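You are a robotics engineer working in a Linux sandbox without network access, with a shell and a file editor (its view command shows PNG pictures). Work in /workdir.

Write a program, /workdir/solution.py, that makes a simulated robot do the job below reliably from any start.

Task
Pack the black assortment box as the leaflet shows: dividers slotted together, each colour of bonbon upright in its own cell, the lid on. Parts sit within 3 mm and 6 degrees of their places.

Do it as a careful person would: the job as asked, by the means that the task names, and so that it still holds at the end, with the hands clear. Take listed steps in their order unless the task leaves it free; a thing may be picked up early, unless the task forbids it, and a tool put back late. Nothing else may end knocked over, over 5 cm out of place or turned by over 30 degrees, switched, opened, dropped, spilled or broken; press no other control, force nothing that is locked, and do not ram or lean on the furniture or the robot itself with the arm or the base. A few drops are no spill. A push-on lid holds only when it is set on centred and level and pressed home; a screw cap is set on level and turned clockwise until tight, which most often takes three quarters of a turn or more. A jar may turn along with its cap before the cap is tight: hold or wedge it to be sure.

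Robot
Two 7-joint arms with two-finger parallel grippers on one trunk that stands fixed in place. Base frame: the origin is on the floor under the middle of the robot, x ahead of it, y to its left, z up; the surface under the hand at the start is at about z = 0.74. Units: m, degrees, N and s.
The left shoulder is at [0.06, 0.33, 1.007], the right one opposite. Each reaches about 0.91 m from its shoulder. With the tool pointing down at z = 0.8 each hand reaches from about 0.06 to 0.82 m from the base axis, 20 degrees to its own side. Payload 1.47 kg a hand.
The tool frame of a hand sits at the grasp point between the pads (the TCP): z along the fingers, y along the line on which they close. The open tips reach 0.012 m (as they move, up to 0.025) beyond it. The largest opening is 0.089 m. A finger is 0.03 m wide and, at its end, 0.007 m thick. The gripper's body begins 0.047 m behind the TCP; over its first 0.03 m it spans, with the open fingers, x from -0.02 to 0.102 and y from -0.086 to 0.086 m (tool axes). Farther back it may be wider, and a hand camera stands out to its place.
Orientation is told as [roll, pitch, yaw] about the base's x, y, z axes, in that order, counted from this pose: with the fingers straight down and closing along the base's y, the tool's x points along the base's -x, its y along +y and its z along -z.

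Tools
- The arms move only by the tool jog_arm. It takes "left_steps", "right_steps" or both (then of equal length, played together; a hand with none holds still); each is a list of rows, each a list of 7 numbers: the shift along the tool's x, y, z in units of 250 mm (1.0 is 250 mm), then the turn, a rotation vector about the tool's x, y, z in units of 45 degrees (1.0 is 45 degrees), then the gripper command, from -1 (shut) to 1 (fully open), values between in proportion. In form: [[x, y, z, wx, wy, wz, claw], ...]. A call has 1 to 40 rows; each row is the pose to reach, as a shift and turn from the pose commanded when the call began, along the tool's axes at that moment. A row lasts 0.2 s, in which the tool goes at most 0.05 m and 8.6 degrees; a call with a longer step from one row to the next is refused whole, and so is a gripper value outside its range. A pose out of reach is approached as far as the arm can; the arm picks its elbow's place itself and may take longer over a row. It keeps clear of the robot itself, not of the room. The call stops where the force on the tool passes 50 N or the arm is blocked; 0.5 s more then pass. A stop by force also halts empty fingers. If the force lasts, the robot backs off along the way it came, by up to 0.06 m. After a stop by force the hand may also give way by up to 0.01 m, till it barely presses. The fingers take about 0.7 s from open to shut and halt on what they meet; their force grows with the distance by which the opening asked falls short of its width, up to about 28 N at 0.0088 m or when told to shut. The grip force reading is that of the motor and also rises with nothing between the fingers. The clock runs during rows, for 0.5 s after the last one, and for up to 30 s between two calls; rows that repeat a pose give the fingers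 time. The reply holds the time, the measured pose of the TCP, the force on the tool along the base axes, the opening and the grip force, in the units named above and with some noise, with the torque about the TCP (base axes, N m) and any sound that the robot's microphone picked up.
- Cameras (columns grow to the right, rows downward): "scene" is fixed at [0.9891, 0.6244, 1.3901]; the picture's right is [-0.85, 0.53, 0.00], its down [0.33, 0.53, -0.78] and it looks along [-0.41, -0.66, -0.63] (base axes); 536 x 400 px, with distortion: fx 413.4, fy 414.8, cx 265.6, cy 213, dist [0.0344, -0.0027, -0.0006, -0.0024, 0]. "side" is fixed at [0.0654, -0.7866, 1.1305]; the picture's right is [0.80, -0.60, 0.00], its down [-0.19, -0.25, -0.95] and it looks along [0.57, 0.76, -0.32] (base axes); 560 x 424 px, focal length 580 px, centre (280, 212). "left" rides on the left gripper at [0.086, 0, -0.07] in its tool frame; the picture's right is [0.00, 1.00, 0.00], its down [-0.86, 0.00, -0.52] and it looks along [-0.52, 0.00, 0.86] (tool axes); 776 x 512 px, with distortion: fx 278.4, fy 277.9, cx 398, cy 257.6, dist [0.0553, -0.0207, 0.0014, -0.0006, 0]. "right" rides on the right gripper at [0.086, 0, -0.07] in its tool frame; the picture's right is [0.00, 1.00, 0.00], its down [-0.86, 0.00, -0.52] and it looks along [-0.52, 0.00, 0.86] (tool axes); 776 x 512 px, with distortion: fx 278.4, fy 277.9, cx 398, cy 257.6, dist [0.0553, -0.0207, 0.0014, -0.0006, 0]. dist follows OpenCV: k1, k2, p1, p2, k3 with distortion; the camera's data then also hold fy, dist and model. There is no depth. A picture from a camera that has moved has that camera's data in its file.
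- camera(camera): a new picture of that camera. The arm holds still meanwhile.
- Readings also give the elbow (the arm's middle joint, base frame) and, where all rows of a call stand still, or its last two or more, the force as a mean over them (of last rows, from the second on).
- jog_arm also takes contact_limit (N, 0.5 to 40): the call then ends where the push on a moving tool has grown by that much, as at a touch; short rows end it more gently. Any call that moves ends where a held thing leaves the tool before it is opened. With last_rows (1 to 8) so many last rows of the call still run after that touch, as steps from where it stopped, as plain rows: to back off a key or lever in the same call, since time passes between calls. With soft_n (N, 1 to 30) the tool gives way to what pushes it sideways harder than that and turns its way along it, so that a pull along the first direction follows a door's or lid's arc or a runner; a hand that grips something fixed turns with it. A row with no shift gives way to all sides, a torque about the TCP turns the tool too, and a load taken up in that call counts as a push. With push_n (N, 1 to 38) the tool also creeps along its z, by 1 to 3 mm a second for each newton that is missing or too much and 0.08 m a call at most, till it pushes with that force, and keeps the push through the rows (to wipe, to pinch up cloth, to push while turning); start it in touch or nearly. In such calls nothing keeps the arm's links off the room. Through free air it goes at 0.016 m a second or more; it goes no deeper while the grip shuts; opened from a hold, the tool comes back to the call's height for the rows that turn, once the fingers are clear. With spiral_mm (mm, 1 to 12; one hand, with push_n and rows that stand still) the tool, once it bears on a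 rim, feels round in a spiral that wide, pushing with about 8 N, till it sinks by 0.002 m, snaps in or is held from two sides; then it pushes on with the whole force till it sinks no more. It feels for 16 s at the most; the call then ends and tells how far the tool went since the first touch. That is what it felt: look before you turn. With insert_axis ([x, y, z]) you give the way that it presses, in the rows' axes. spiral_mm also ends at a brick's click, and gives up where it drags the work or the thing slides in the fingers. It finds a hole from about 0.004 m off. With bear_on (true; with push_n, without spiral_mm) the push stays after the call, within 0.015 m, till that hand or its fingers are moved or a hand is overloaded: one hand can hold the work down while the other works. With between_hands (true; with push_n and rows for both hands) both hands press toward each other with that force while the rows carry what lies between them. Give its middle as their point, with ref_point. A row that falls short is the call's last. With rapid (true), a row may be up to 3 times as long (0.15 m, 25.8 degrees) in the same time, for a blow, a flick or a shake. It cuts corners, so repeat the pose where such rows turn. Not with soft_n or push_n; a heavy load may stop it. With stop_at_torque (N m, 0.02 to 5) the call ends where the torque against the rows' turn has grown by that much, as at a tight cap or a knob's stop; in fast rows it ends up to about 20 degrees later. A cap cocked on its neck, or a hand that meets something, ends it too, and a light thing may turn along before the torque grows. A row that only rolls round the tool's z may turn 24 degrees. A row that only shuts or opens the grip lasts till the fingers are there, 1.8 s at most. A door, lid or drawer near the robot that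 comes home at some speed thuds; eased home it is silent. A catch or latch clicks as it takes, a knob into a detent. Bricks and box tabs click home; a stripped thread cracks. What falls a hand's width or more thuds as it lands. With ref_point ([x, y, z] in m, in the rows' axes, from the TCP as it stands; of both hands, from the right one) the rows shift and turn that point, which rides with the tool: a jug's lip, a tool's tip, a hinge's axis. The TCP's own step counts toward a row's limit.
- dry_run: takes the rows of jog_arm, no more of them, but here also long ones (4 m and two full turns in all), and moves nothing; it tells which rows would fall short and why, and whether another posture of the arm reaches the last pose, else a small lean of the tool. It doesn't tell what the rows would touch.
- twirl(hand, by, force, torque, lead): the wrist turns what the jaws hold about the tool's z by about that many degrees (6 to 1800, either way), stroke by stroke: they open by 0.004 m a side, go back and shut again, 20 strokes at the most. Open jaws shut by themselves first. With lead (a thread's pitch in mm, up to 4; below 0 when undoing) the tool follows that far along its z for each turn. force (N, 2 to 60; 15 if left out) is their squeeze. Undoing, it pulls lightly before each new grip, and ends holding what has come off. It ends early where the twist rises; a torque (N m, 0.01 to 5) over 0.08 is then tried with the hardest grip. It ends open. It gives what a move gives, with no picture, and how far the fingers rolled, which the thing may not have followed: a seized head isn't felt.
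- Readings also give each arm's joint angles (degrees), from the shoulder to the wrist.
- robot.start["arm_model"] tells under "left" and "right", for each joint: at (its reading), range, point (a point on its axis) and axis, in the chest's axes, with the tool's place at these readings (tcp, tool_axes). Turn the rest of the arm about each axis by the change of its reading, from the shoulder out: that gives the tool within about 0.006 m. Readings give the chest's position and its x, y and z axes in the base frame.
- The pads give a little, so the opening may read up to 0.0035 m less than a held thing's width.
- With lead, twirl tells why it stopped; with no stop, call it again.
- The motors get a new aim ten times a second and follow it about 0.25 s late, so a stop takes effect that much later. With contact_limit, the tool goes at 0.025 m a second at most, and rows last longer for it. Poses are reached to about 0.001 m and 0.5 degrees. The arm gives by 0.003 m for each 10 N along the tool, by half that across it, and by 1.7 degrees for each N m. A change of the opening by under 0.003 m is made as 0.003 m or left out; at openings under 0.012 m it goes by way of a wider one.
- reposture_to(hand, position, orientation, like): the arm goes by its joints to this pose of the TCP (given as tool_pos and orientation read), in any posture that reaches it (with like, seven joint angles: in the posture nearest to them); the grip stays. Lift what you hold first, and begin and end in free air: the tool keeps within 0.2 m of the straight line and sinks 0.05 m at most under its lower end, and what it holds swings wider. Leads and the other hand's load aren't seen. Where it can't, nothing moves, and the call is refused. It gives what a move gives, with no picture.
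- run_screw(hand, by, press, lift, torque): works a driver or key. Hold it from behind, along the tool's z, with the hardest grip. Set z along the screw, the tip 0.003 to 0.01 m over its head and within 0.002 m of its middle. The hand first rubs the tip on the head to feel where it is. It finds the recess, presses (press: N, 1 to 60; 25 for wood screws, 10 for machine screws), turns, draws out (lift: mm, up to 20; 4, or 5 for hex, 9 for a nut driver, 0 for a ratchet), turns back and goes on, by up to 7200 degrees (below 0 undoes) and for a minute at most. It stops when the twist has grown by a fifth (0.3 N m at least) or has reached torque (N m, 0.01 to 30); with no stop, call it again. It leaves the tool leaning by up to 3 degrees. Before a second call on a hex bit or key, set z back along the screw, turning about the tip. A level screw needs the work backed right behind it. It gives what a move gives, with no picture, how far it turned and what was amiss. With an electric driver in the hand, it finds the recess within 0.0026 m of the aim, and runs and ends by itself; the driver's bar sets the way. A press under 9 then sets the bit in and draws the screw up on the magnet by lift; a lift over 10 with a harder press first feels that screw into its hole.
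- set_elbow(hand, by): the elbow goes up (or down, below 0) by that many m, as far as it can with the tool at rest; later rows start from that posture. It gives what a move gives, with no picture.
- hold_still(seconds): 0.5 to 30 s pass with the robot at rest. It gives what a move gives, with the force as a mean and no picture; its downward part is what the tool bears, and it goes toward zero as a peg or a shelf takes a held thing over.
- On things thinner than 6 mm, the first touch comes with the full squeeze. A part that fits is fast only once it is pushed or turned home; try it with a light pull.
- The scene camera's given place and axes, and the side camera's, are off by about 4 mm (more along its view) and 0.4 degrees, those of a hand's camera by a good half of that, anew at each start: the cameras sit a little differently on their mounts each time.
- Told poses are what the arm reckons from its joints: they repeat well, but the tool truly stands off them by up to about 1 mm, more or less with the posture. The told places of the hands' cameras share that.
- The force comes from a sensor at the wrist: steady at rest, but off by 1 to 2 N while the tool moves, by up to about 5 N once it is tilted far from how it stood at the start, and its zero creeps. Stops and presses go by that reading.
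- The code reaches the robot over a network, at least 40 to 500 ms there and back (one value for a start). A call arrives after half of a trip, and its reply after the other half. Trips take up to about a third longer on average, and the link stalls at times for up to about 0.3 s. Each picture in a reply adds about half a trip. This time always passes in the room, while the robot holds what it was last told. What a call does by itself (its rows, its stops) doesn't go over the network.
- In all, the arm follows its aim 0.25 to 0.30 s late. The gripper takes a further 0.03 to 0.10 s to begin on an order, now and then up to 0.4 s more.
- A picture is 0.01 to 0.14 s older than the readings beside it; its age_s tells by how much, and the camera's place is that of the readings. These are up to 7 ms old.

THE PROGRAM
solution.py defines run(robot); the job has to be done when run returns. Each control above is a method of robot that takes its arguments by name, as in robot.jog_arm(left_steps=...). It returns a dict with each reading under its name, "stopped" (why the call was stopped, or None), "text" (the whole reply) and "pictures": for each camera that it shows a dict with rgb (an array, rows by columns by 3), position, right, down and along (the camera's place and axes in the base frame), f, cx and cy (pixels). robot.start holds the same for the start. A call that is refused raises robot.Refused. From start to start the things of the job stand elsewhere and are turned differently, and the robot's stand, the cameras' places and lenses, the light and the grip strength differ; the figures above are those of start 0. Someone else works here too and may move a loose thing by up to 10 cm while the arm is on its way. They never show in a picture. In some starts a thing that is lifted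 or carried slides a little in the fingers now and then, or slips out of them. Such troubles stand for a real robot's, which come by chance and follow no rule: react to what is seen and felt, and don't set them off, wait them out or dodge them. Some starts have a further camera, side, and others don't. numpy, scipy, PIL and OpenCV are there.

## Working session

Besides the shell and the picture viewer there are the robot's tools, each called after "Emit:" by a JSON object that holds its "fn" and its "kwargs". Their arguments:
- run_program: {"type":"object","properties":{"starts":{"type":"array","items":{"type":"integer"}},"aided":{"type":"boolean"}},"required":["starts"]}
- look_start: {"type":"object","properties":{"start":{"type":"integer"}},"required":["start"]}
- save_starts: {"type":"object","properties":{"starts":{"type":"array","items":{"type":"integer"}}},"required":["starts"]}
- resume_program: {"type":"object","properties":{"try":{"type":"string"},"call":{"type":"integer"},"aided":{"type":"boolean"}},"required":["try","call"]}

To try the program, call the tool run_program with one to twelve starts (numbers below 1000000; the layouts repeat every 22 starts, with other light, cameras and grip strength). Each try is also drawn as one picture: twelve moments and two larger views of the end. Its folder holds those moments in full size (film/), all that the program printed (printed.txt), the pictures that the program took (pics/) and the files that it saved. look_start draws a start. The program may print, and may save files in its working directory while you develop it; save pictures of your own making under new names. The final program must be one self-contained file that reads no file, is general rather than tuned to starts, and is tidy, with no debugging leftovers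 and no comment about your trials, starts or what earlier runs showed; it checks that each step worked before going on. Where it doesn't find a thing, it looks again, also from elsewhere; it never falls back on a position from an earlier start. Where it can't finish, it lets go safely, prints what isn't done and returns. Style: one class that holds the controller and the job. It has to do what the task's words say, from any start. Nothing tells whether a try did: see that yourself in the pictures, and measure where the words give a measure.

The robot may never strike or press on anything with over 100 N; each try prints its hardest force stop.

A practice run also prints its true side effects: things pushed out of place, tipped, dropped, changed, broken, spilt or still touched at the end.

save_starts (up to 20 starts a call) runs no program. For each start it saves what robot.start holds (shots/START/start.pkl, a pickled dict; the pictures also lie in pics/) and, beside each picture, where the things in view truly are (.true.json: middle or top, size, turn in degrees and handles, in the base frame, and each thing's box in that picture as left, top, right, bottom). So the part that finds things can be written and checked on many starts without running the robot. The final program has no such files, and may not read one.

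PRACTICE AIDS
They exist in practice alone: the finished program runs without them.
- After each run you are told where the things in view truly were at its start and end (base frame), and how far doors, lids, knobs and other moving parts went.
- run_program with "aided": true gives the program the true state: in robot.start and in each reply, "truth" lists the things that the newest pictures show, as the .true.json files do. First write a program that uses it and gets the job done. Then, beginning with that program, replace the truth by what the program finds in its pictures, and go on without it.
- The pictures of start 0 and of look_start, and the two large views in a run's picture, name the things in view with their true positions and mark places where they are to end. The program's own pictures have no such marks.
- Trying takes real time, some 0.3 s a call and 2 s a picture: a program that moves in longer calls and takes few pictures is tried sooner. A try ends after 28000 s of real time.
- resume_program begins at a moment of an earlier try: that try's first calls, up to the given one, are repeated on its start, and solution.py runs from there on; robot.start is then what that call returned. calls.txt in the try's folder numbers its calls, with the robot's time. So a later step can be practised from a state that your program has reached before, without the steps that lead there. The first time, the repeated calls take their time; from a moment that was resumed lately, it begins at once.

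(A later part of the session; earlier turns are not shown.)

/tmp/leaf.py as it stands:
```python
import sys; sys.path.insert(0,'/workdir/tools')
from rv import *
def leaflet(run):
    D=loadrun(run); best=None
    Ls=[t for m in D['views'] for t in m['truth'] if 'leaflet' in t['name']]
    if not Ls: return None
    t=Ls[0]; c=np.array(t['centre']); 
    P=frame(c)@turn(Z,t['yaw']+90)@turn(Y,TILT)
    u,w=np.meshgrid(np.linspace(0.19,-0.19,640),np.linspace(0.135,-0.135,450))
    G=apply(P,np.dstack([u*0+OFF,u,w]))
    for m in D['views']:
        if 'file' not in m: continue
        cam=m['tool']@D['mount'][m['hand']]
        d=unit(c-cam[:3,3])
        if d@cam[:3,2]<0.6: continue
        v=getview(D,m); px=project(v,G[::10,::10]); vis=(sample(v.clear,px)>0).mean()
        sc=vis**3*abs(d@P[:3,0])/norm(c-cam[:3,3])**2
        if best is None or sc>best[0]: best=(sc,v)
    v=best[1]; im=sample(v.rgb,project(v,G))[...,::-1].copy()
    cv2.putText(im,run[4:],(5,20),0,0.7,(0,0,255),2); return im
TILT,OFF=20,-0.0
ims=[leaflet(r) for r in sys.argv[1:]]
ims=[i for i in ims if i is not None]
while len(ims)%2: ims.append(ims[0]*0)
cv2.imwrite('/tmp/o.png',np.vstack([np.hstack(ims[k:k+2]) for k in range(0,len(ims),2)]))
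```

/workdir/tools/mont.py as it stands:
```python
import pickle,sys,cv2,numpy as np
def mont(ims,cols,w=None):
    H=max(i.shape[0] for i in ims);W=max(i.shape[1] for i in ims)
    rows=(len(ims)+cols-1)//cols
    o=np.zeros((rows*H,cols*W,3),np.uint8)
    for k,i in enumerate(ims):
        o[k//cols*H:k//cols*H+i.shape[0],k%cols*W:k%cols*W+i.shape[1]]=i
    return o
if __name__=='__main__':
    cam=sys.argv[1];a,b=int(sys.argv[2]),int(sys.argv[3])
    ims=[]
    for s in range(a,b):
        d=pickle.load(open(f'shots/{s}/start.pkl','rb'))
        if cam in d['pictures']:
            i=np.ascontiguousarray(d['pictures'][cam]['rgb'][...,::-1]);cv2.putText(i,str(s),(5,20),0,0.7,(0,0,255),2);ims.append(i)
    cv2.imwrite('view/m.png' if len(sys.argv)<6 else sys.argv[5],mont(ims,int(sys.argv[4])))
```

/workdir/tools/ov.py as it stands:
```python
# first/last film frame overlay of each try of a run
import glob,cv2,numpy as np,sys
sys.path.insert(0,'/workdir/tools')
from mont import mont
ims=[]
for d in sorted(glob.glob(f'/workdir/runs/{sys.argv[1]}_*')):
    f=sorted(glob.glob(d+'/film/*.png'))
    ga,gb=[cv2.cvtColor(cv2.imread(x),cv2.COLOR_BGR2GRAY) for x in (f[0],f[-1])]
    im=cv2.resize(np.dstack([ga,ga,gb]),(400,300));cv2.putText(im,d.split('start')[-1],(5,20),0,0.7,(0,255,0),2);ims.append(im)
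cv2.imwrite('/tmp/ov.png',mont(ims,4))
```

```bash
cd /workdir; wc -c runs/054_*/printed.txt; python3 tools/leafshift.py 054; python3 tools/post.py 054; python3 tools/ov.py 054; ls runs/054_start169/ runs/054_start169/pics | head -150; tail -60 runs/054_start169/calls.txt | cut -c1-200
```

```text
 0 runs/054_start155/printed.txt
 0 runs/054_start156/printed.txt
 0 runs/054_start157/printed.txt
 0 runs/054_start158/printed.txt
 0 runs/054_start163/printed.txt
 0 runs/054_start164/printed.txt
 0 runs/054_start165/printed.txt
 0 runs/054_start166/printed.txt
 0 runs/054_start167/printed.txt
 0 runs/054_start168/printed.txt
99 runs/054_start169/printed.txt
 0 runs/054_start182/printed.txt
99 total
054_start155 leaflet shift mm:  0.4  0.4  0.4  0.4  0.4  0.4  0.4  0.4  0.4  0.4  0.1 ['295s', '345s', '415s']
054_start156 leaflet shift mm:  0.3  0.3  0.3  0.3  0.3  0.3  0.3  0.3  0.3  0.3  0.1 ['239s', '283s', '328s']
054_start157 leaflet shift mm:  0.3  0.3  0.3  0.3  0.3  0.3  0.3  0.3  0.3  0.3  0.1 ['256s', '323s', '369s']
054_start158 leaflet shift mm:  0.3  0.3  0.3  0.3  0.3  0.3  0.3  0.3  0.3  0.3  0.0 ['224s', '283s', '325s']
054_start163 leaflet shift mm:  0.5  0.4  0.4  0.4  0.4  0.5  0.4  0.5  0.4  0.5  0.2 ['227s', '292s', '338s']
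054_start164 leaflet shift mm:  0.3  0.3  0.4  0.4  0.4  0.3  0.5  0.3  0.3  0.4  0.1 ['262s', '309s', '380s']
054_start165 leaflet shift mm:  0.5  0.5  0.5  0.4  0.4  0.4  0.3  0.4  0.5  0.5  0.1 ['217s', '277s', '308s']
054_start166 leaflet shift mm:  0.3  0.3  0.3  0.3  0.3  0.3  0.3  0.3  0.2  0.3  0.1 ['437s', '550s', '656s']
054_start167 leaflet shift mm:  0.6  0.7  0.7  0.6  0.7  0.7  0.7  0.6  0.6  0.6  0.2 ['211s', '249s', '292s']
054_start168 leaflet shift mm:  0.4  0.4  0.5  0.5  0.3  0.3  0.3  0.5  0.3  0.5  0.1 ['228s', '272s', '302s']
054_start169 leaflet shift mm:  0.3  0.3  0.3  0.3  0.3  0.3  0.3  0.3  0.3  0.3  0.0 ['182s', '208s', '244s']
054_start182 leaflet shift mm:  0.3  0.3  0.3  0.3  0.3  0.3  0.3  0.3  0.3  0.3  0.0 ['262s', '329s', '386s']
054_start155 searches [(132, 'l', [0.71, 0.03]), (134, 'l', [0.78, 0.1])]
     208 che[-0.2 -1.2] lim[1.5 1.0] lem[-0.7 0.0] coc[-0.2 -0.0] apr[0.2 -1.3] esp[0.2 -0.2]
054_start156 searches []
     190 che[-0.5 1.3] lim[-0.3 1.9] lem[0.3 0.5] coc[-0.1 -0.3] apr[-0.6 1.9] esp[0.2 0.3]
054_start157 searches [(163, 'r', [0.46, -0.35]), (165, 'r', [0.53, -0.28])]
     204 che[0.4 0.7] lim[0.7 0.0] lem[-0.3 0.1] coc[-0.5 -0.2] apr[-0.2 -0.3] esp[0.5 0.0]
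054_start158 searches []
     170 che[0.6 0.7] lim[1.0 1.3] lem[0.6 0.9] coc[-0.6 0.8] apr[-2.0 0.5] esp[-0.2 0.4]
054_start163 searches []
     193 che[-0.1 -1.0] lim[-0.3 -0.5] lem[0.6 -0.3] coc[0.1 -1.7] apr[-0.3 -0.2] esp[-0.8 -0.7]
054_start164 searches [(80, 'r', [0.66, -0.22]), (82, 'r', [0.73, -0.15])]
     185 che[-0.0 -0.8] lim[-0.2 1.2] lem[-0.6 0.8] coc[-0.2 1.0] apr[-0.1 0.2] esp[-0.1 -0.4]
054_start165 searches [(117, 'r', [0.65, -0.17]), (119, 'r', [0.72, -0.09])]
     186 che[0.2 -0.1] lim[-0.4 0.2] lem[-0.2 1.5] coc[0.5 0.3] apr[-0.2 -0.0] esp[0.4 0.0]
054_start166 searches [(26, 'l', [0.6, -0.02]), (29, 'l', [0.67, 0.05]), (59, 'l', [0.39, -0.0]), (62, 'l', [0.46, 0.07]), (78, 'l', [0.43, 0.01]), (81, 'l', [0.5, 0.08]), (100, 'l', [0.47, -0.05]), (102, 'l', [0.54, 0.02]), (120, 'l', [0.42, -0.02]), (124, 'l', [0.49, 0.05]), (240, 'r', [0.63, -0.23]), (242, 'r', [0.7, -0.16])]
     327 che[0.4 -0.4] lim[1.5 -0.0] lem[-0.3 -0.2] coc[1.4 -0.4] apr[-0.0 -0.3] esp[-0.6 0.2]
054_start167 searches []
     170 che[0.1 -0.9] lim[0.1 0.9] lem[-0.4 0.3] coc[-0.4 -0.6] apr[-0.2 -1.0] esp[-0.1 -0.7]
054_start168 searches []
     175 che[-0.1 0.2] lim[0.1 -0.1] lem[0.2 0.1] coc[-0.0 -0.7] apr[-1.6 0.3] esp[-0.1 -0.6]
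054_start169 searches [(66, 'l', [0.61, 0.17]), (69, 'l', [0.68, 0.24]), (115, 'r', [0.57, -0.11]), (117, 'r', [0.65, -0.04]), (128, 'r', [0.58, -0.11]), (130, 'r', [0.65, -0.04])]
runs/054_start169/:
calls.txt
film
film.png
pics
printed.txt
solution.py

runs/054_start169/pics:
000_left.json
000_left.png
000_right.json
000_right.png
000_scene.json
000_scene.png
000_side.json
000_side.png
003_left.json
003_left.png
004_right.json
004_right.png
006_left.json
006_left.png
007_right.json
007_right.png
009_left.json
009_left.png
011_right.json
011_right.png
016_left.json
016_left.png
018_left.json
018_left.png
024_left.json
024_left.png
026_left.json
026_left.png
035_left.json
035_left.png
044_left.json
044_left.png
046_left.json
046_left.png
049_left.json
049_left.png
051_left.json
051_left.png
055_left.json
055_left.png
064_left.json
064_left.png
066_left.json
066_left.png
069_left.json
069_left.png
072_left.json
072_left.png
074_left.json
074_left.png
080_left.json
080_left.png
085_left.json
085_left.png
090_left.json
090_left.png
100_left.json
100_left.png
104_right.json
104_right.png
106_right.json
106_right.png
115_right.json
115_right.png
117_right.json
117_right.png
119_right.json
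119_right.png
121_right.json
121_right.png
123_right.json
123_right.png
126_right.json
126_right.png
128_right.json
128_right.png
130_right.json
130_right.png
134_left.json
134_left.png
135_right.json
135_right.png
137_left.json
137_left.png
138_right.json
138_right.png
140_left.json
140_left.png
141_right.json
141_right.png
146_left.json
146_left.png
147_right.json
147_right.png
149_left.json
149_left.png
150_right.json
150_right.png
153_left.json
153_left.png
154_right.json
154_right.png
158_left.json
158_left.png
159_right.json
159_right.png
162_left.json
162_left.png
163_right.json
163_right.png
165_left.json
165_left.png
166_right.json
166_right.png
80 152.4 s jog_arm
81 156.6 s jog_arm
82 156.8 s camera
83 160.2 s jog_arm
84 160.4 s camera
85 161.5 s jog_arm
86 163.2 s jog_arm
87 166.3 s jog_arm
88 167.7 s jog_arm
89 169.0 s jog_arm
90 171.2 s jog_arm
91 171.4 s camera
92 173.7 s jog_arm
93 173.9 s camera
94 176.8 s jog_arm
95 177.1 s camera
96 178.2 s jog_arm
97 178.4 s camera
98 179.6 s jog_arm
99 179.8 s camera
100 182.0 s jog_arm
101 182.3 s camera
102 184.8 s jog_arm
103 185.0 s camera
104 187.3 s jog_arm
105 187.5 s camera
106 192.5 s jog_arm
107 195.2 s jog_arm
108 195.4 s camera
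109 195.8 s camera
110 198.3 s jog_arm
111 198.5 s camera
112 198.9 s camera
113 201.4 s jog_arm
114 201.6 s camera
115 202.0 s camera
116 208.3 s jog_arm
117 212.3 s jog_arm
118 215.2 s jog_arm
119 215.4 s camera
120 215.8 s camera
121 218.1 s jog_arm
122 218.3 s camera
123 218.7 s camera
124 220.3 s jog_arm
125 220.6 s camera
126 220.9 s camera
127 226.4 s jog_arm
128 229.8 s jog_arm
129 231.0 s jog_arm
130 231.2 s camera
131 231.6 s camera
132 233.2 s jog_arm
133 233.4 s camera
134 233.7 s camera
135 235.4 s jog_arm
136 235.6 s camera
137 236.0 s camera
138 240.7 s jog_arm
139 243.6 s jog_armTraceback (most recent call last):
  File "/workdir/tools/post.py", line 26, in <module>
    print('    ',p[0],' '.join(n+('None' if o is None else '[%.1f %.1f]'%tuple(o[:2]*1e3)) for n,o in res))
                                                                                                      ^^^
TypeError: 'NoneType' object is not iterable
```

View /workdir/runs/054_start169/film.png

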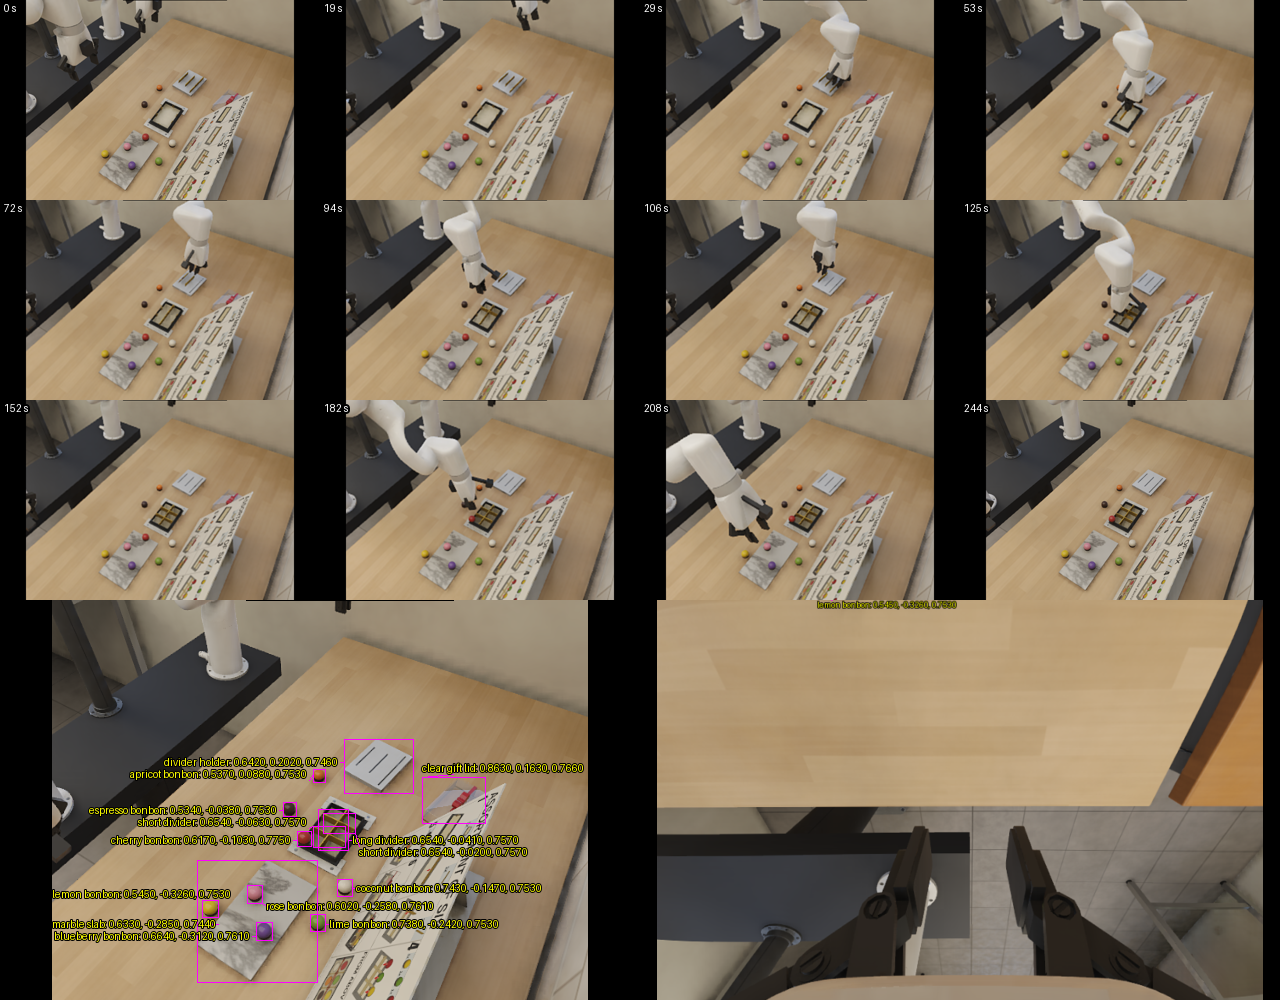

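```bash
cd /workdir && python3 - <<'E'
from PIL import Image, ImageDraw
names=['104','106','115','117','119','121','123','126','128']
W=Image.new('RGB',(776*3*2//3,512*3*2//3))
for i,n in enumerate(names):
    im=Image.open(f'runs/054_start169/pics/{n}_right.png').convert('RGB')
    ImageDraw.Draw(im).text((5,5),n,fill=(255,0,0))
    W.paste(im.resize((776*2//3,512*2//3)),((i%3)*(776*2//3),(i//3)*(512*2//3)))
W.save('/tmp/a169.png')
E
sed -n 1,45p solution.py
```

```text
"""Packs the black assortment box: the dividers, a bonbon in each cell, then the lid.

Lengths are in metres and angles in degrees. A pose is a 4 x 4 matrix. The frame of the box, a
divider or the lid lies in the middle of its foot with x along its length; that of a bonbon lies
in the middle of its dome. Things are found with the hand cameras: roughly by their colour, then
exactly by fitting the edges of their shape to the pictures.
"""
from contextlib import suppress
from itertools import product
from types import SimpleNamespace as Record

import cv2
import numpy as np
from numpy.linalg import inv, norm
from scipy.spatial.transform import Rotation

# The table and the things of the job.
TABLE = 0.74
AREA, MAP_CELL = np.array([(0.26, -0.75), (1.10, 0.60)]), 0.004
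BOX_INSIDE, BOX_OUTSIDE, BOX_FLANGE = (0.0619, 0.041), (0.0648, 0.0437), 0.0489
FLOOR, RIM, PITCH = 0.0062, 0.022, 0.042
DIVIDERS = {'long divider': 0.123, 'short divider': 0.081}
THICK, HIGH, BEVEL = 0.0024, 0.022, 0.0007
HOLDER_FLOOR, HOLDER_DEPTH, SLAB = 0.004, 0.008, 0.008
DOME, DARK_CORE, DOME_HEIGHT, CUP_TOP = 0.014, 0.0134, 0.012, -0.0013
LID_TOP, BOW_TOP, LID_SEAT = 0.0338, 0.0496, 0.006

# Half the length, half the width and the height of each thing with corners.
BLOCKS = {'box': (*BOX_OUTSIDE, RIM), 'lid': (0.069, 0.048, LID_TOP),
          **{name: (length / 2, THICK / 2, HIGH) for name, length in DIVIDERS.items()}}

# Tones are log red/green, log green/blue and log brightness, each relative to the wood.
GREY, CELL_FLOOR = np.array([-0.11, -0.19]), (-0.07, -0.06, -0.2)
FLAVOURS = {'cherry': (0.80, -0.12, -0.35), 'lime': (-0.32, 0.57, -0.28),
            'lemon': (0.00, 0.85, -0.1), 'coconut': (-0.10, -0.16, 0.2),
            'apricot': (0.38, 0.51, -0.12), 'espresso': (0.12, -0.08, -0.8),
            'rose': (0.25, -0.33, -0.05), 'blueberry': (0.15, -0.75, -0.15)}

# What grows across an edge, going outward, as weights of red, green and blue.
FROM_DARK, FROM_GOLD, FROM_RED, ANY = (0.5, 0.4, 0.1), (-0.5, -0.4, 0.9), (-0.9, 0.6, 0.3), (0, 0, 0)

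X, Y, Z = np.eye(3)
OPEN = 0.0887
```

View /tmp/a169.png

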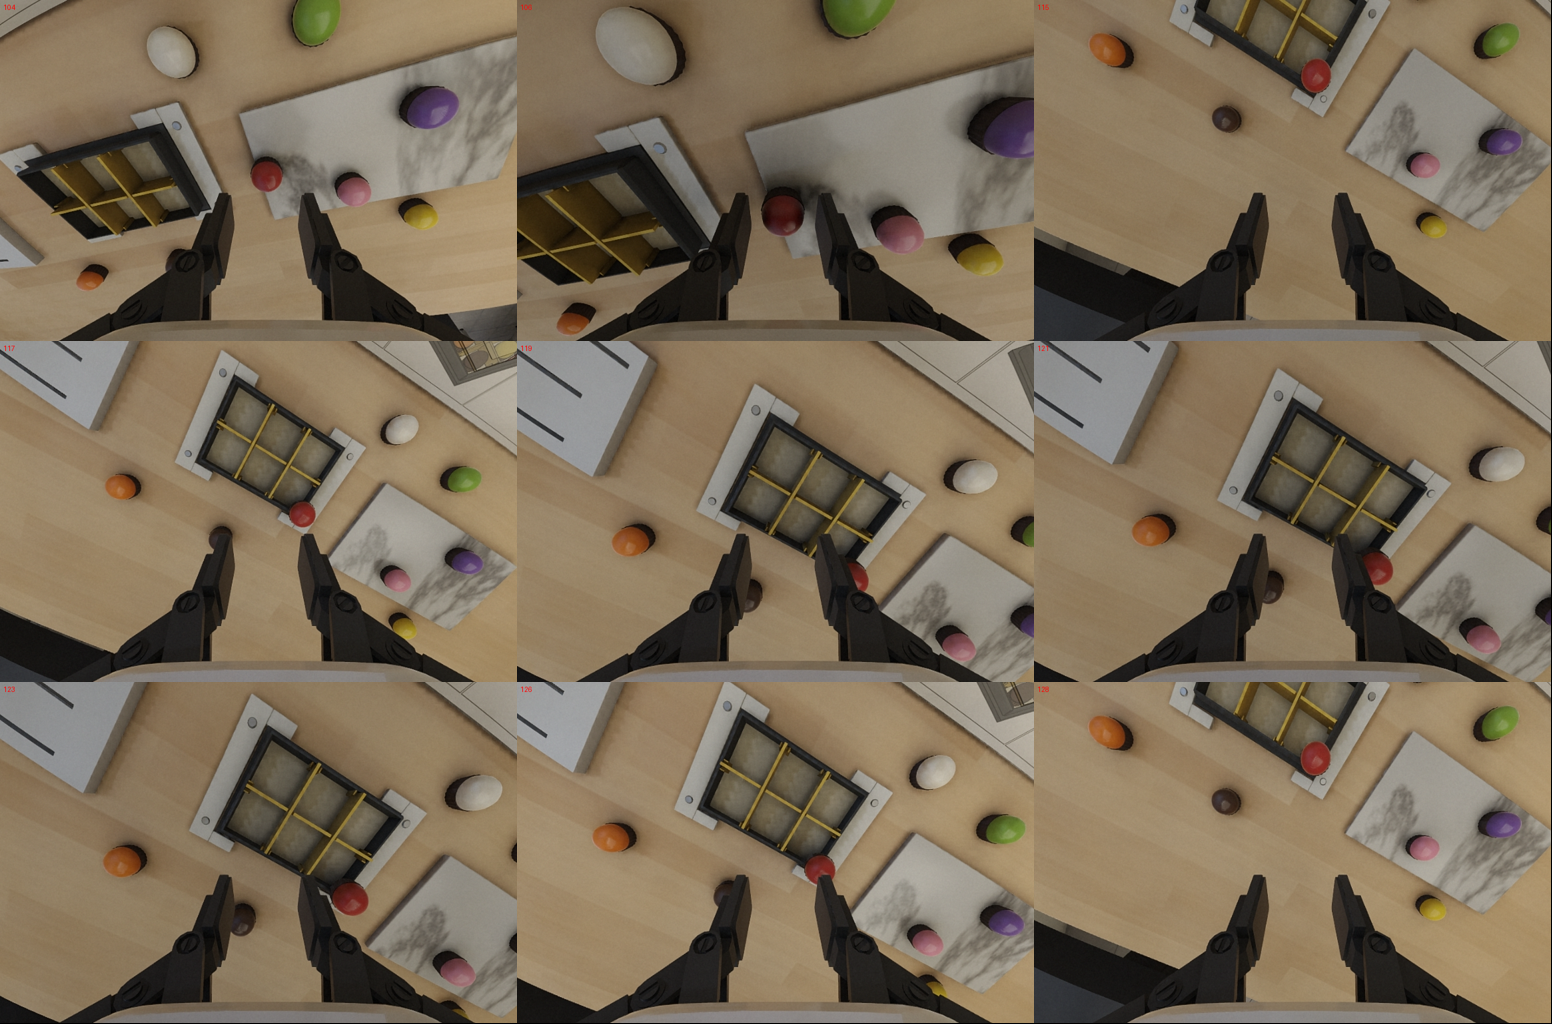

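```bash
cd /workdir && sed -n 255,640p solution.py
```

```text
        parts.append(edge((end * 0.036, side * 0.0039, LID_TOP), (end * 0.064, side * 0.0039, LID_TOP),
                          side * Y, FROM_RED, 10))
        if side * eye[1] < 0.008:
            parts.append(edge((end * 0.014, side * 0.0077, BOW_TOP), (end * 0.02, side * 0.0077, BOW_TOP),
                              side * Y, FROM_RED, 4))
        if side > 0 and end * eye[0] < 0.06:
            parts.append(edge((end * 0.0692, -0.003, LID_TOP), (end * 0.0692, 0.003, LID_TOP), end * X, FROM_RED, 10))
    return np.concatenate(parts)


def bonbon_edges(eye, flavour, in_cell):
    """The dome's outline, the foot of its paper cup and, where the dome is the lighter, the cup's rim."""
    sight, around, dark = unit(eye), np.radians(np.arange(0, 360, 10))[:, None], flavour == 'espresso'
    across = unit(np.cross(sight, Z + 1e-3 * X))
    out = np.cos(around) * across + np.sin(around) * np.cross(across, sight)
    share = DOME / norm(eye)
    size = DARK_CORE if dark and in_cell else DOME
    points = size * (share * sight + np.sqrt(1 - share ** 2) * out)
    parts = [edges_at(points, np.cross(sight, out), out, FROM_DARK if dark else ANY)[points[:, 2] > CUP_TOP + 0.001]]
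    out = np.cos(around) * X + np.sin(around) * Y
    for radius, height, way in [(0.0132, -DOME_HEIGHT, -Z), (0.0139, CUP_TOP, Z)][:2 - dark]:
        points = radius * out + height * Z
        facing = (unit(eye - points) * out).sum(1) * (-1 if way[2] < 0 and eye[2] < height else 1)
        parts.append(edges_at(points, np.cross(Z, out), way, FROM_DARK)[facing > 0.12])
    if abs(sight[2]) < 0.8:
        parts += [edge(side * 0.0134 * across - 0.011 * Z, side * 0.0143 * across - 0.002 * Z,
                       side * across, FROM_DARK, 3) for side in (-1, 1)]
    return np.concatenate(parts)


# Fitting

def edge_offsets(view, pixels, normals, change, reach):
    """How far along each normal the strongest edge of the right kind lies, and whether there is one."""
    steps = np.arange(-reach - 1.5, reach + 1.6, 0.5)
    profile = sample(view.image, pixels[:, None] + steps[:, None] * normals[:, None])
    slope = (profile[:, 4:] + profile[:, 3:-1] - profile[:, 1:-3] - profile[:, :-4]) / 2
    slope = np.where(change.any(1)[:, None], (slope * change[:, None]).sum(2), norm(slope, axis=2) / 1.4)
    best = slope[:, 1:-1].argmax(1) + 1
    before, peak, after = (slope[np.arange(len(best)), best + k] for k in (-1, 0, 1))
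    offsets = steps[best + 2] + 0.25 * (before - after) / np.minimum(before - 2 * peak + after, -1e-6)
    found = (peak > 8) & (peak >= before) & (peak >= after)
    return np.where(found, offsets, 0), found


def fit(shape, pose, views, slack, reaches=(6, 4, 2, 2)):
    """Moves a pose until the edges of its shape lie on those in the pictures.

    slack holds the expected error of the pose along (mm) and about (degrees) its own axes. The
    result also tells how many edge points were confirmed, their share of those in sight, and the
    doubt that is left about the place along each axis.
    """
    stiffness = np.diag(1 / np.r_[np.array(slack[:3]) / 1000, np.radians(slack[3:])].clip(1e-6) ** 2)
    moved = np.zeros(6)
    for reach in reaches:
        rows = []
        for view in views:
            local = changed(view, camera=inv(pose) @ view.camera)
            edges = shape(local.camera[:3, 3])
            edges = edges[sample(view.clear, project(local, edges[:, 0])) > 0]
            pixels = project(local, edges[:, 0])
            flow = (project(local, edges[:, :1] + 1e-5 * np.eye(3)) - pixels[:, None]) / 1e-5
            tangents, outward = (np.einsum('nk,nkj->nj', edges[:, k], flow) for k in (1, 2))
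            normals = unit(tangents[:, ::-1] * (-1, 1))
            normals *= np.sign((normals * outward).sum(1, keepdims=True))
            pull = np.einsum('nkj,nj->nk', flow, normals)
            rows.append(np.c_[pull, np.cross(edges[:, 0], pull),
                              np.transpose(edge_offsets(view, pixels, normals, edges[:, 3], reach))])
        rows = np.concatenate(rows)
        effect, offsets, found = rows[:, :6], rows[:, 6], rows[:, 7] > 0
        step = np.zeros(6)
        for k in range(8):
            misfit = (offsets - effect @ step) / max(0.6, reach * 0.6 ** k / 1.5)
            weights = found / (1 + misfit ** 2) ** 2 / (0.2 + 0.003 * len(rows))
            doubt = inv(effect.T * weights @ effect + stiffness)
            step = doubt @ (effect.T @ (weights * offsets) - stiffness @ moved)
        moved += step
        pose = pose @ frame(step[:3], Rotation.from_rotvec(step[3:]).as_matrix())
    count = (found & (abs(offsets - effect @ step) < 1)).sum()
    return Record(pose=pose, count=count, share=count / max(len(rows), 1), doubt=np.sqrt(doubt.diagonal()[:3]))


def good(fits, share, count):
    """The fits that the pictures confirm, the best first."""
    return sorted((f for f in fits if f.share > share and f.count >= count), key=lambda f: -f.share * f.count)


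def fit_mount(views):
    """The true place of a hand camera on its gripper, from where it sees the open fingers."""
    edges = finger_edges(views[0].gap)
    views = [changed(view, camera=frame(), clear=np.ones_like(view.clear)) for view in views]
    fits = good((fit(lambda eye: edges, frame(guess), views, (4, 4, 4, 0.23, 0.23, 0.23), (14, 8, 4, 2, 2))
                 for guess in product((0, -0.004, 0.004), (0, -0.004, 0.004), (0, -0.008, 0.008))), 0.5, 0)
    if not fits:
        raise RuntimeError('a hand camera does not show its fingers')
    return CAMERA @ inv(fits[0].pose)


# Finding things

def is_same(a, b, distance=0.022):
    return a.name == b.name and apart(a.pose, b.pose) < distance


def fit_thing(name, pose, views, slack, reaches=(5, 3, 2, 2), hidden=0.0):
    """Fits the shape that goes with a thing's name; hidden is how deep the thing stands in a slot or cell."""
    def shape(eye):
        if name in DIVIDERS:
            return divider_edges(eye, DIVIDERS[name], hidden)
        if name in FLAVOURS:
            return bonbon_edges(eye, name, hidden > 0)
        return box_edges(eye) if name == 'box' else lid_edges(eye)
    return Record(name=name, hidden=hidden, **vars(fit(shape, pose, views, slack, reaches)))


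def refine(thing, views, reaches=(4, 3, 2, 2)):
    """Fits a thing anew, leaving it as free to lean as the place where it stands allows."""
    if thing.name in FLAVOURS:
        slack = (3, 3, 3, *[6 * (lean(thing.pose) > 1)] * 2, 0)
    else:
        slack = (3, 3, 0.8, 0, 0, 3) if thing.hidden else (3, 3, 3, 2, 2, 3)
    return fit_thing(thing.name, thing.pose, views, slack, reaches, thing.hidden)


def find_boxes(view):
    guesses = [p.pose for p in patches(view, view.tone[..., 2] < -0.7, TABLE + RIM / 2)
               if 0.115 < p.length < 0.19 and 0.075 < p.width < 0.15]
    return good((fit_thing('box', pose, [view], (8, 8, 1, 0, 0, 5), (8, 5, 3, 2)) for pose in guesses), 0.6, 80)


def guess_lids(view, lift):
    """Poses of a lid, this high over the table, under each red patch that is as long as its ribbon."""
    red = (view.tone[..., 0] > 0.3) & (view.tone[..., 0] - view.tone[..., 1] > 0.55)
    return [patch.pose @ frame(lift * Z) for patch in patches(view, red, TABLE + LID_TOP + lift)
            if 0.11 < patch.length < 0.18 and patch.width < 0.06]


def find_lids(view):
    fits = [fit_thing('lid', pose, [view], (6, 6, 4, 1, 2, 8), (8, 5, 3, 2)) for pose in guess_lids(view, 0)]
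    return good(fits, 0.65, 30)


def find_fallen_lid(views):
    """The lid where it may lie aslant on the box or on something else; it takes two views."""
    ribbon = frame(LID_TOP * Z)
    guesses = [pose @ ribbon @ frame(aside * Y) @ turn(Y, tilt) @ inv(ribbon)
               for view in views for lift in (0.005, 0.018, 0.031) for pose in guess_lids(view, lift)
               for aside, tilt in product((-0.009, 0, 0.009), (-12, 0, 12))]
    return good((fit_thing('lid', pose, views, (5, 5, 5, 8, 6, 6), (8, 5, 3, 2, 2)) for pose in guesses), 0.65, 45)[:1]


def is_gold(tone):
    return (tone[..., 1] > 0.25) & (abs(tone[..., 0]) < 0.25)


def find_dividers(view):
    """The dividers that stand in the holder."""
    fits = []
    for patch in patches(view, is_gold(view.tone), TABLE + 0.019):
        if 0.07 < patch.length < 0.15 and patch.width < 0.025:
            name = 'long divider' if patch.length > 0.11 else 'short divider'
            pose = patch.pose @ frame(HOLDER_FLOOR * Z)
            fits.append(fit_thing(name, pose, [view], (4, 3, 1, 0, 0, 3), hidden=HOLDER_DEPTH))
    return good(fits, 0.6, 25)


def gold_image(view, known):
    """1 where a view shows gold, -1 where it doesn't, 0 on the fingers and on known dividers."""
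    gold = np.float32(2 * is_gold(view.tone) - 1) * view.clear
    for thing in known:
        length, width, height = np.add(BLOCKS[thing.name], 0.0015)
        corners = apply(thing.pose, list(product((-length, length), (-width, width), (0, height))))
        cv2.fillConvexPoly(gold, cv2.convexHull(project(view, corners).round().astype(np.int32)), 0)
    return cv2.GaussianBlur(gold, (0, 0), 0.8)


def sift_poses(name, places, views, golds):
    """The poses near these places in which a divider covers the most gold, bred from random ones."""
    random = np.random.default_rng(0)
    face = np.array(list(product(np.linspace(-0.48, 0.48, 13) * DIVIDERS[name], [0], (-0.009, 0, 0.009))))
    trials = np.c_[random.choice(places, 6000), random.uniform((0, -20, 0), (180, 20, 180), (6000, 3))]
    for spread in (1.0, 0.7, 0.5, 0.35, 0.25, 0.15, 0.1):
        axes = Rotation.from_euler('xyz', trials[:, 3:], degrees=True).as_matrix()
        points = trials[:, None, :3] + face @ axes.transpose(0, 2, 1)
        score = sum(sample(gold, project(view, points)).mean(1)
                    * (0.12 + abs((unit(trials[:, :3] - view.camera[:3, 3]) * axes[..., 1]).sum(1)))
                    for view, gold in zip(views, golds))
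        best = np.argsort(-score)[:80]
        poses = [frame(trials[k, :3], axes[k]) @ frame(-HIGH / 2 * Z) for k in best[:40:8]]
        trials = np.tile(trials[best], (30, 1))
        trials[80:] += spread * random.normal(0, (0.005, 0.005, 0.004, 14, 5, 5), trials[80:].shape)
    return poses


def find_fallen(name, views, known, allowed):
    """The divider that lies or stands anyhow and isn't one of the known ones; it takes two views."""
    golds, grid = [gold_image(view, known) for view in views], table_grid(0.002)
    layers = grid + np.arange(0.001, 0.04, 0.004)[:, None, None, None] * Z
    golden = sum(sample(gold, project(view, layers)) for view, gold in zip(views, golds)) > 1.2
    spots = cv2.dilate(np.uint8(golden.any(0) & allowed(grid)), np.ones((4, 4), np.uint8))
    count, labels, boxes, _ = cv2.connectedComponentsWithStats(spots)
    poses = [pose for k in range(1, count) if 0.002 * np.hypot(*boxes[k, 2:4]) > 0.06
             for pose in sift_poses(name, layers[golden & (labels == k)], views, golds)]
    fits = [fit_thing(name, pose, views, (4, 4, 4, 10, 4, 4), (8, 5, 3, 2, 2)) for pose in poses]
    return [right_way_up(found, views) for found in good(fits, 0.6, 50) if found.doubt[0] < 0.001][:1]


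def right_way_up(divider, views):
    """A divider's fit, turned over if its slots show at the other edge, and levelled if it lies nearly flat."""
    long = divider.name == 'long divider'
    depths = np.arange(3, 8) / 1000
    slots = list(product((-PITCH / 2, PITCH / 2), [0], HIGH - depths) if long else product([0], [0], depths))
    across = np.array(slots)[:, None] + np.outer(np.linspace(-0.003, 0.003, 9), X)

    def closed(pose):
        gold = [sample(view.tone, project(view, apply(pose, across)))[..., 1] for view in views]
        return np.mean(np.min(gold, 2) - np.max(gold, 2)) - 0.08 * pose[2, 2]

    def rolled(angle):
        return divider.pose @ frame(HIGH / 2 * Z) @ turn(X, angle) @ frame(-HIGH / 2 * Z)

    roll = (bearing(divider.pose[2, 1:3]) + 90) % 180 - 90
    roll = roll if abs(roll) < 15 else 0.0
    return changed(divider, pose=min(rolled(roll), rolled(roll + 180), key=closed))


def facing_axes(view, places):
    """For each place, two axes square to the line of sight and the direction to the camera."""
    sight = unit(view.camera[:3, 3] - places)
    across = unit(np.cross(Y, sight))
    return np.stack([across, np.cross(sight, across), sight], -2)


def tones_round(view, places, offsets):
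    """The tones at these offsets, square to the line of sight, from each place."""
    return sample(view.tone, project(view, places[:, None] + offsets @ facing_axes(view, places)[:, :2]))


def likeness(tones, flavour):
    """From 0 to 1: how well tones suit a flavour's dome, in glare or in shade."""
    hue, known = tones[..., :2] - GREY, FLAVOURS[flavour][:2] - GREY
    strength = (hue @ known / (known @ known)).clip(0.58, 1.3)
    shade = (abs(tones[..., 2] - FLAVOURS[flavour][2]) - 0.3).clip(0)
    return (1.4 - np.hypot(norm(hue - strength[..., None] * known, axis=-1), 0.5 * shade) / 0.14).clip(0, 1)


RING = np.array([turn(Z, angle)[:2, 0] for angle in range(0, 360, 30)])
STANCES = [np.eye(4)] + [turn(Z, yaw) @ turn(Y, tilt) for tilt in (26, 56, 88) for yaw in range(0, 360, 24)]
UPTURNED = [turn(Y, 180)] + [turn(Z, yaw) @ turn(Y, tilt) for tilt in (120, 150) for yaw in range(0, 360, 45)]


def match_bonbon(view, place):
    """The flavour and pose of a bonbon near a place that best explain the tones there."""
    cell, half, search = 0.0014, 14, 6
    steps = cell * np.arange(-half - search, half + search + 1)
    offsets = np.dstack(np.meshgrid(steps, steps, indexing='ij'))
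    tones = tones_round(view, place[None], offsets.reshape(-1, 2)).reshape(offsets.shape[:2] + (3,))
    dark = np.interp(-tones[..., 2], (0.2, 0.6, 1.4), (0, 0.5, 1))
    layers = np.float32([likeness(tones, flavour) for flavour in FLAVOURS] + [dark])
    windows = np.lib.stride_tricks.sliding_window_view(layers, (2 * half + 1,) * 2, (1, 2))
    windows = windows.reshape(len(FLAVOURS) + 1, (2 * search + 1) ** 2, -1)

    axes = facing_axes(view, place)
    ups = np.array([axes @ stance[:3, 2] for stance in STANCES])
    flat = offsets[search:-search, search:-search].reshape(-1, 2)
    slant, way = norm(ups[:, :2], axis=1), unit(ups[:, :2] + 1e-9)
    along, across = flat @ way.T, flat @ (way[:, ::-1] * (-1, 1)).T
    bulge = abs(ups[:, 2]) * np.sqrt((0.0137 ** 2 - across ** 2).clip(0))
    height = np.sqrt((DOME ** 2 - (flat ** 2).sum(1, keepdims=True)).clip(0))
    dome = (height > 0) & (along * slant + height * ups[:, 2] > CUP_TOP)
    cup = (abs(across) < 0.0137) & (along > -DOME_HEIGHT * slant - bulge) & (along < CUP_TOP * slant + bulge) & ~dome
    in_dome, in_cup = windows[:-1] @ np.float32(dome), windows[-1] @ np.float32(cup)
    score = in_dome + in_cup - 0.4 * (dome | cup).sum(0)
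    score[..., 0] += 12
    flavour, shift, stance = np.unravel_index(score.argmax(), score.shape)
    shift_xy = cell * (np.array(divmod(shift, 2 * search + 1)) - search)
    return Record(flavour=list(FLAVOURS)[flavour], pose=frame(place + shift_xy @ axes[:2]) @ STANCES[stance],
                  dome=(in_dome[flavour, shift, stance] + 1) / (dome[:, stance].sum() + 2),
                  cup=(in_cup[shift, stance] + 20) / (cup[:, stance].sum() + 20))


def find_bonbons(view, allowed, height=0.016):
    """The bonbons in sight at the places that allowed accepts, the clearest first, all taken as upright."""
    grid = table_grid(0.003) + height * Z
    pixels = project(view, grid)
    likely = (sample(view.clear, pixels) > 0) & (norm(sample(view.tone, pixels), axis=2) > 0.17) & allowed(grid)
    inner, outer = (tones_round(view, grid[likely], radius * RING) for radius in (0.0095, 0.0185))
    score = np.zeros(likely.shape, np.float32)
    score[likely] = (norm(outer - inner, axis=2) / 0.35).clip(0, 1).mean(1)
    score = cv2.blur(score, (2, 2))
    peaks = (score > 0.45) & (score == cv2.dilate(score, np.ones((9, 9), np.uint8)))
    fits = []
    for place in grid[peaks][np.argsort(-score[peaks])][:40]:
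        match = match_bonbon(view, place)
        if match.dome > 0.6 and match.cup > 0.45:
            tilt = 8 * (lean(match.pose) > 1)
            fits.append(fit_thing(match.flavour, match.pose, [view], (3, 3, 4, tilt, tilt, 0), (4, 3, 2, 2)))
    fits = [changed(found, pose=frame(found.pose[:3, 3])) for found in good(fits, 0.6, 16)]
    return [f for k, f in enumerate(fits) if all(apart(f.pose, other.pose) > 0.022 for other in fits[:k])]


def shifted(bonbon, seen):
    """A new fit of a bonbon, turned as the bonbon was thought to be."""
    return changed(seen, pose=frame(seen.pose[:3, 3], bonbon.pose[:3, :3]))


def has_its_colour(bonbon, view):
    return likeness(tones_round(view, bonbon.pose[None, :3, 3], 0.007 * RING), bonbon.name).mean() > 0.3


def cup_for_dome(bonbon, view):
    """The share of a bonbon that is as brown as its cup where its dome should show."""
    place, up = bonbon.pose[:3, 3], bonbon.pose[:3, 2]
    dome = np.c_[0.008 * RING, np.full(len(RING), 0.0115)] @ facing_axes(view, place) @ up > 0.002
    tones = tones_round(view, place[None], 0.008 * RING)
    return np.mean(dome & (tones[..., 2] < -0.7) & (likeness(tones, 'espresso') > likeness(tones, bonbon.name) + 0.2))


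def best_stance(bonbon, views):
    """A bonbon fitted anew: as it was thought to stand, unless another stance suits the views much better."""
    def merit(found):
        sunk = max(0.0, TABLE + 0.008 - found.pose[2, 3])
        brown = np.mean([cup_for_dome(found, view) for view in views])
        return found.share - lean(found.pose) / 1000 - 0.4 * brown - 50 * sunk

    best = refine(bonbon, views)
    if merit(best) < 0.8 - lean(best.pose) / 1000:
        place = frame(best.pose[:3, 3])
        others = [fit_thing(bonbon.name, place @ stance, views, (3, 3, 3, tilt, tilt, 0), (7, 4, 3, 2, 2))
                  for stance in STANCES[:1] + STANCES[1::2] + UPTURNED for tilt in [10 * (lean(stance) > 1)]]
        best = max([best] + others, key=lambda found: merit(found) + 0.07 * (found is best))
    for level in (TABLE + DOME_HEIGHT, TABLE + SLAB + DOME_HEIGHT):
        if lean(best.pose) < 8 and abs(best.pose[2, 3] - level) < 0.0035:
            best = fit_thing(best.name, frame((*best.pose[:2, 3], level)), views, (3, 3, 0.3, 0, 0, 0), (4, 3, 2, 2))
    return best


def offset_in_cell(name, seat, view):
    """How far a bonbon stands from the middle of its cell; None if it isn't seen upright there."""
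    bright = changed(view, image=2 * view.image)
    fits = [fit_thing(name, seat @ frame((x, y, 0)), [bright], (3, 3, 0.3, 0, 0, 0), hidden=HIGH)
            for x, y in product((-0.004, 0, 0.004), repeat=2)]
    return next(((found.pose - seat)[:3, 3] * (1, 1, 0)
                 for found in good(fits, 0.6, 22)[:1] if has_its_colour(found, view)), None)


def find_filled(seats, view):
    """The one of these cells whose pale floor is covered, or None."""
    tones = tones_round(view, np.array(seats)[:, :3, 3], 0.006 * RING)
    unlike = norm((tones - CELL_FLOOR) * (1, 1, 0.5), axis=2).mean(1)
    return seats[unlike.argmax()] if unlike.max() > 0.19 else None


def bare_table(views):
    """The cells of the table's map in which one of the views shows wood."""
    grid = table_grid(MAP_CELL)
    bare = np.zeros(grid.shape[:2], bool)
    for view in views:
        pixels = project(view, grid)
        tone = sample(view.tone, pixels)
        wood = (sample(view.clear, pixels) > 0) & (norm(tone[..., :2], axis=2) < 0.11) & (tone[..., 2] > -0.7)
        _, labels, sizes, _ = cv2.connectedComponentsWithStats(
            cv2.morphologyEx(np.uint8(wood), cv2.MORPH_OPEN, np.ones((3, 3), np.uint8)), connectivity=4)
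        bare |= (labels > 0) & (sizes[labels, cv2.CC_STAT_AREA] * MAP_CELL ** 2 > 0.008)
    return bare


def distance_map(taken):
    return cv2.distanceTransform(np.uint8(~taken), cv2.DIST_L2, 5).clip(0, 1000) * MAP_CELL


def read_map(distances, points):
    cells = ((points[..., :2] - AREA[0]) / MAP_CELL).round().astype(int).clip(0, np.array(distances.shape) - 1)
    return distances[cells[..., 0], cells[..., 1]]


def within(pose, half, points):
    """Which points lie over a rectangle of these half sides about a pose."""
    return (abs(apply(inv(pose), points)[..., :2]) < half).all(-1)


def distance_to(thing, points):
    """Roughly how far points are from a thing's surface; the box counts with its walls alone."""
    local = apply(inv(thing.pose), points)
    if thing.name in FLAVOURS:
        return norm(local, axis=1) - DOME
```

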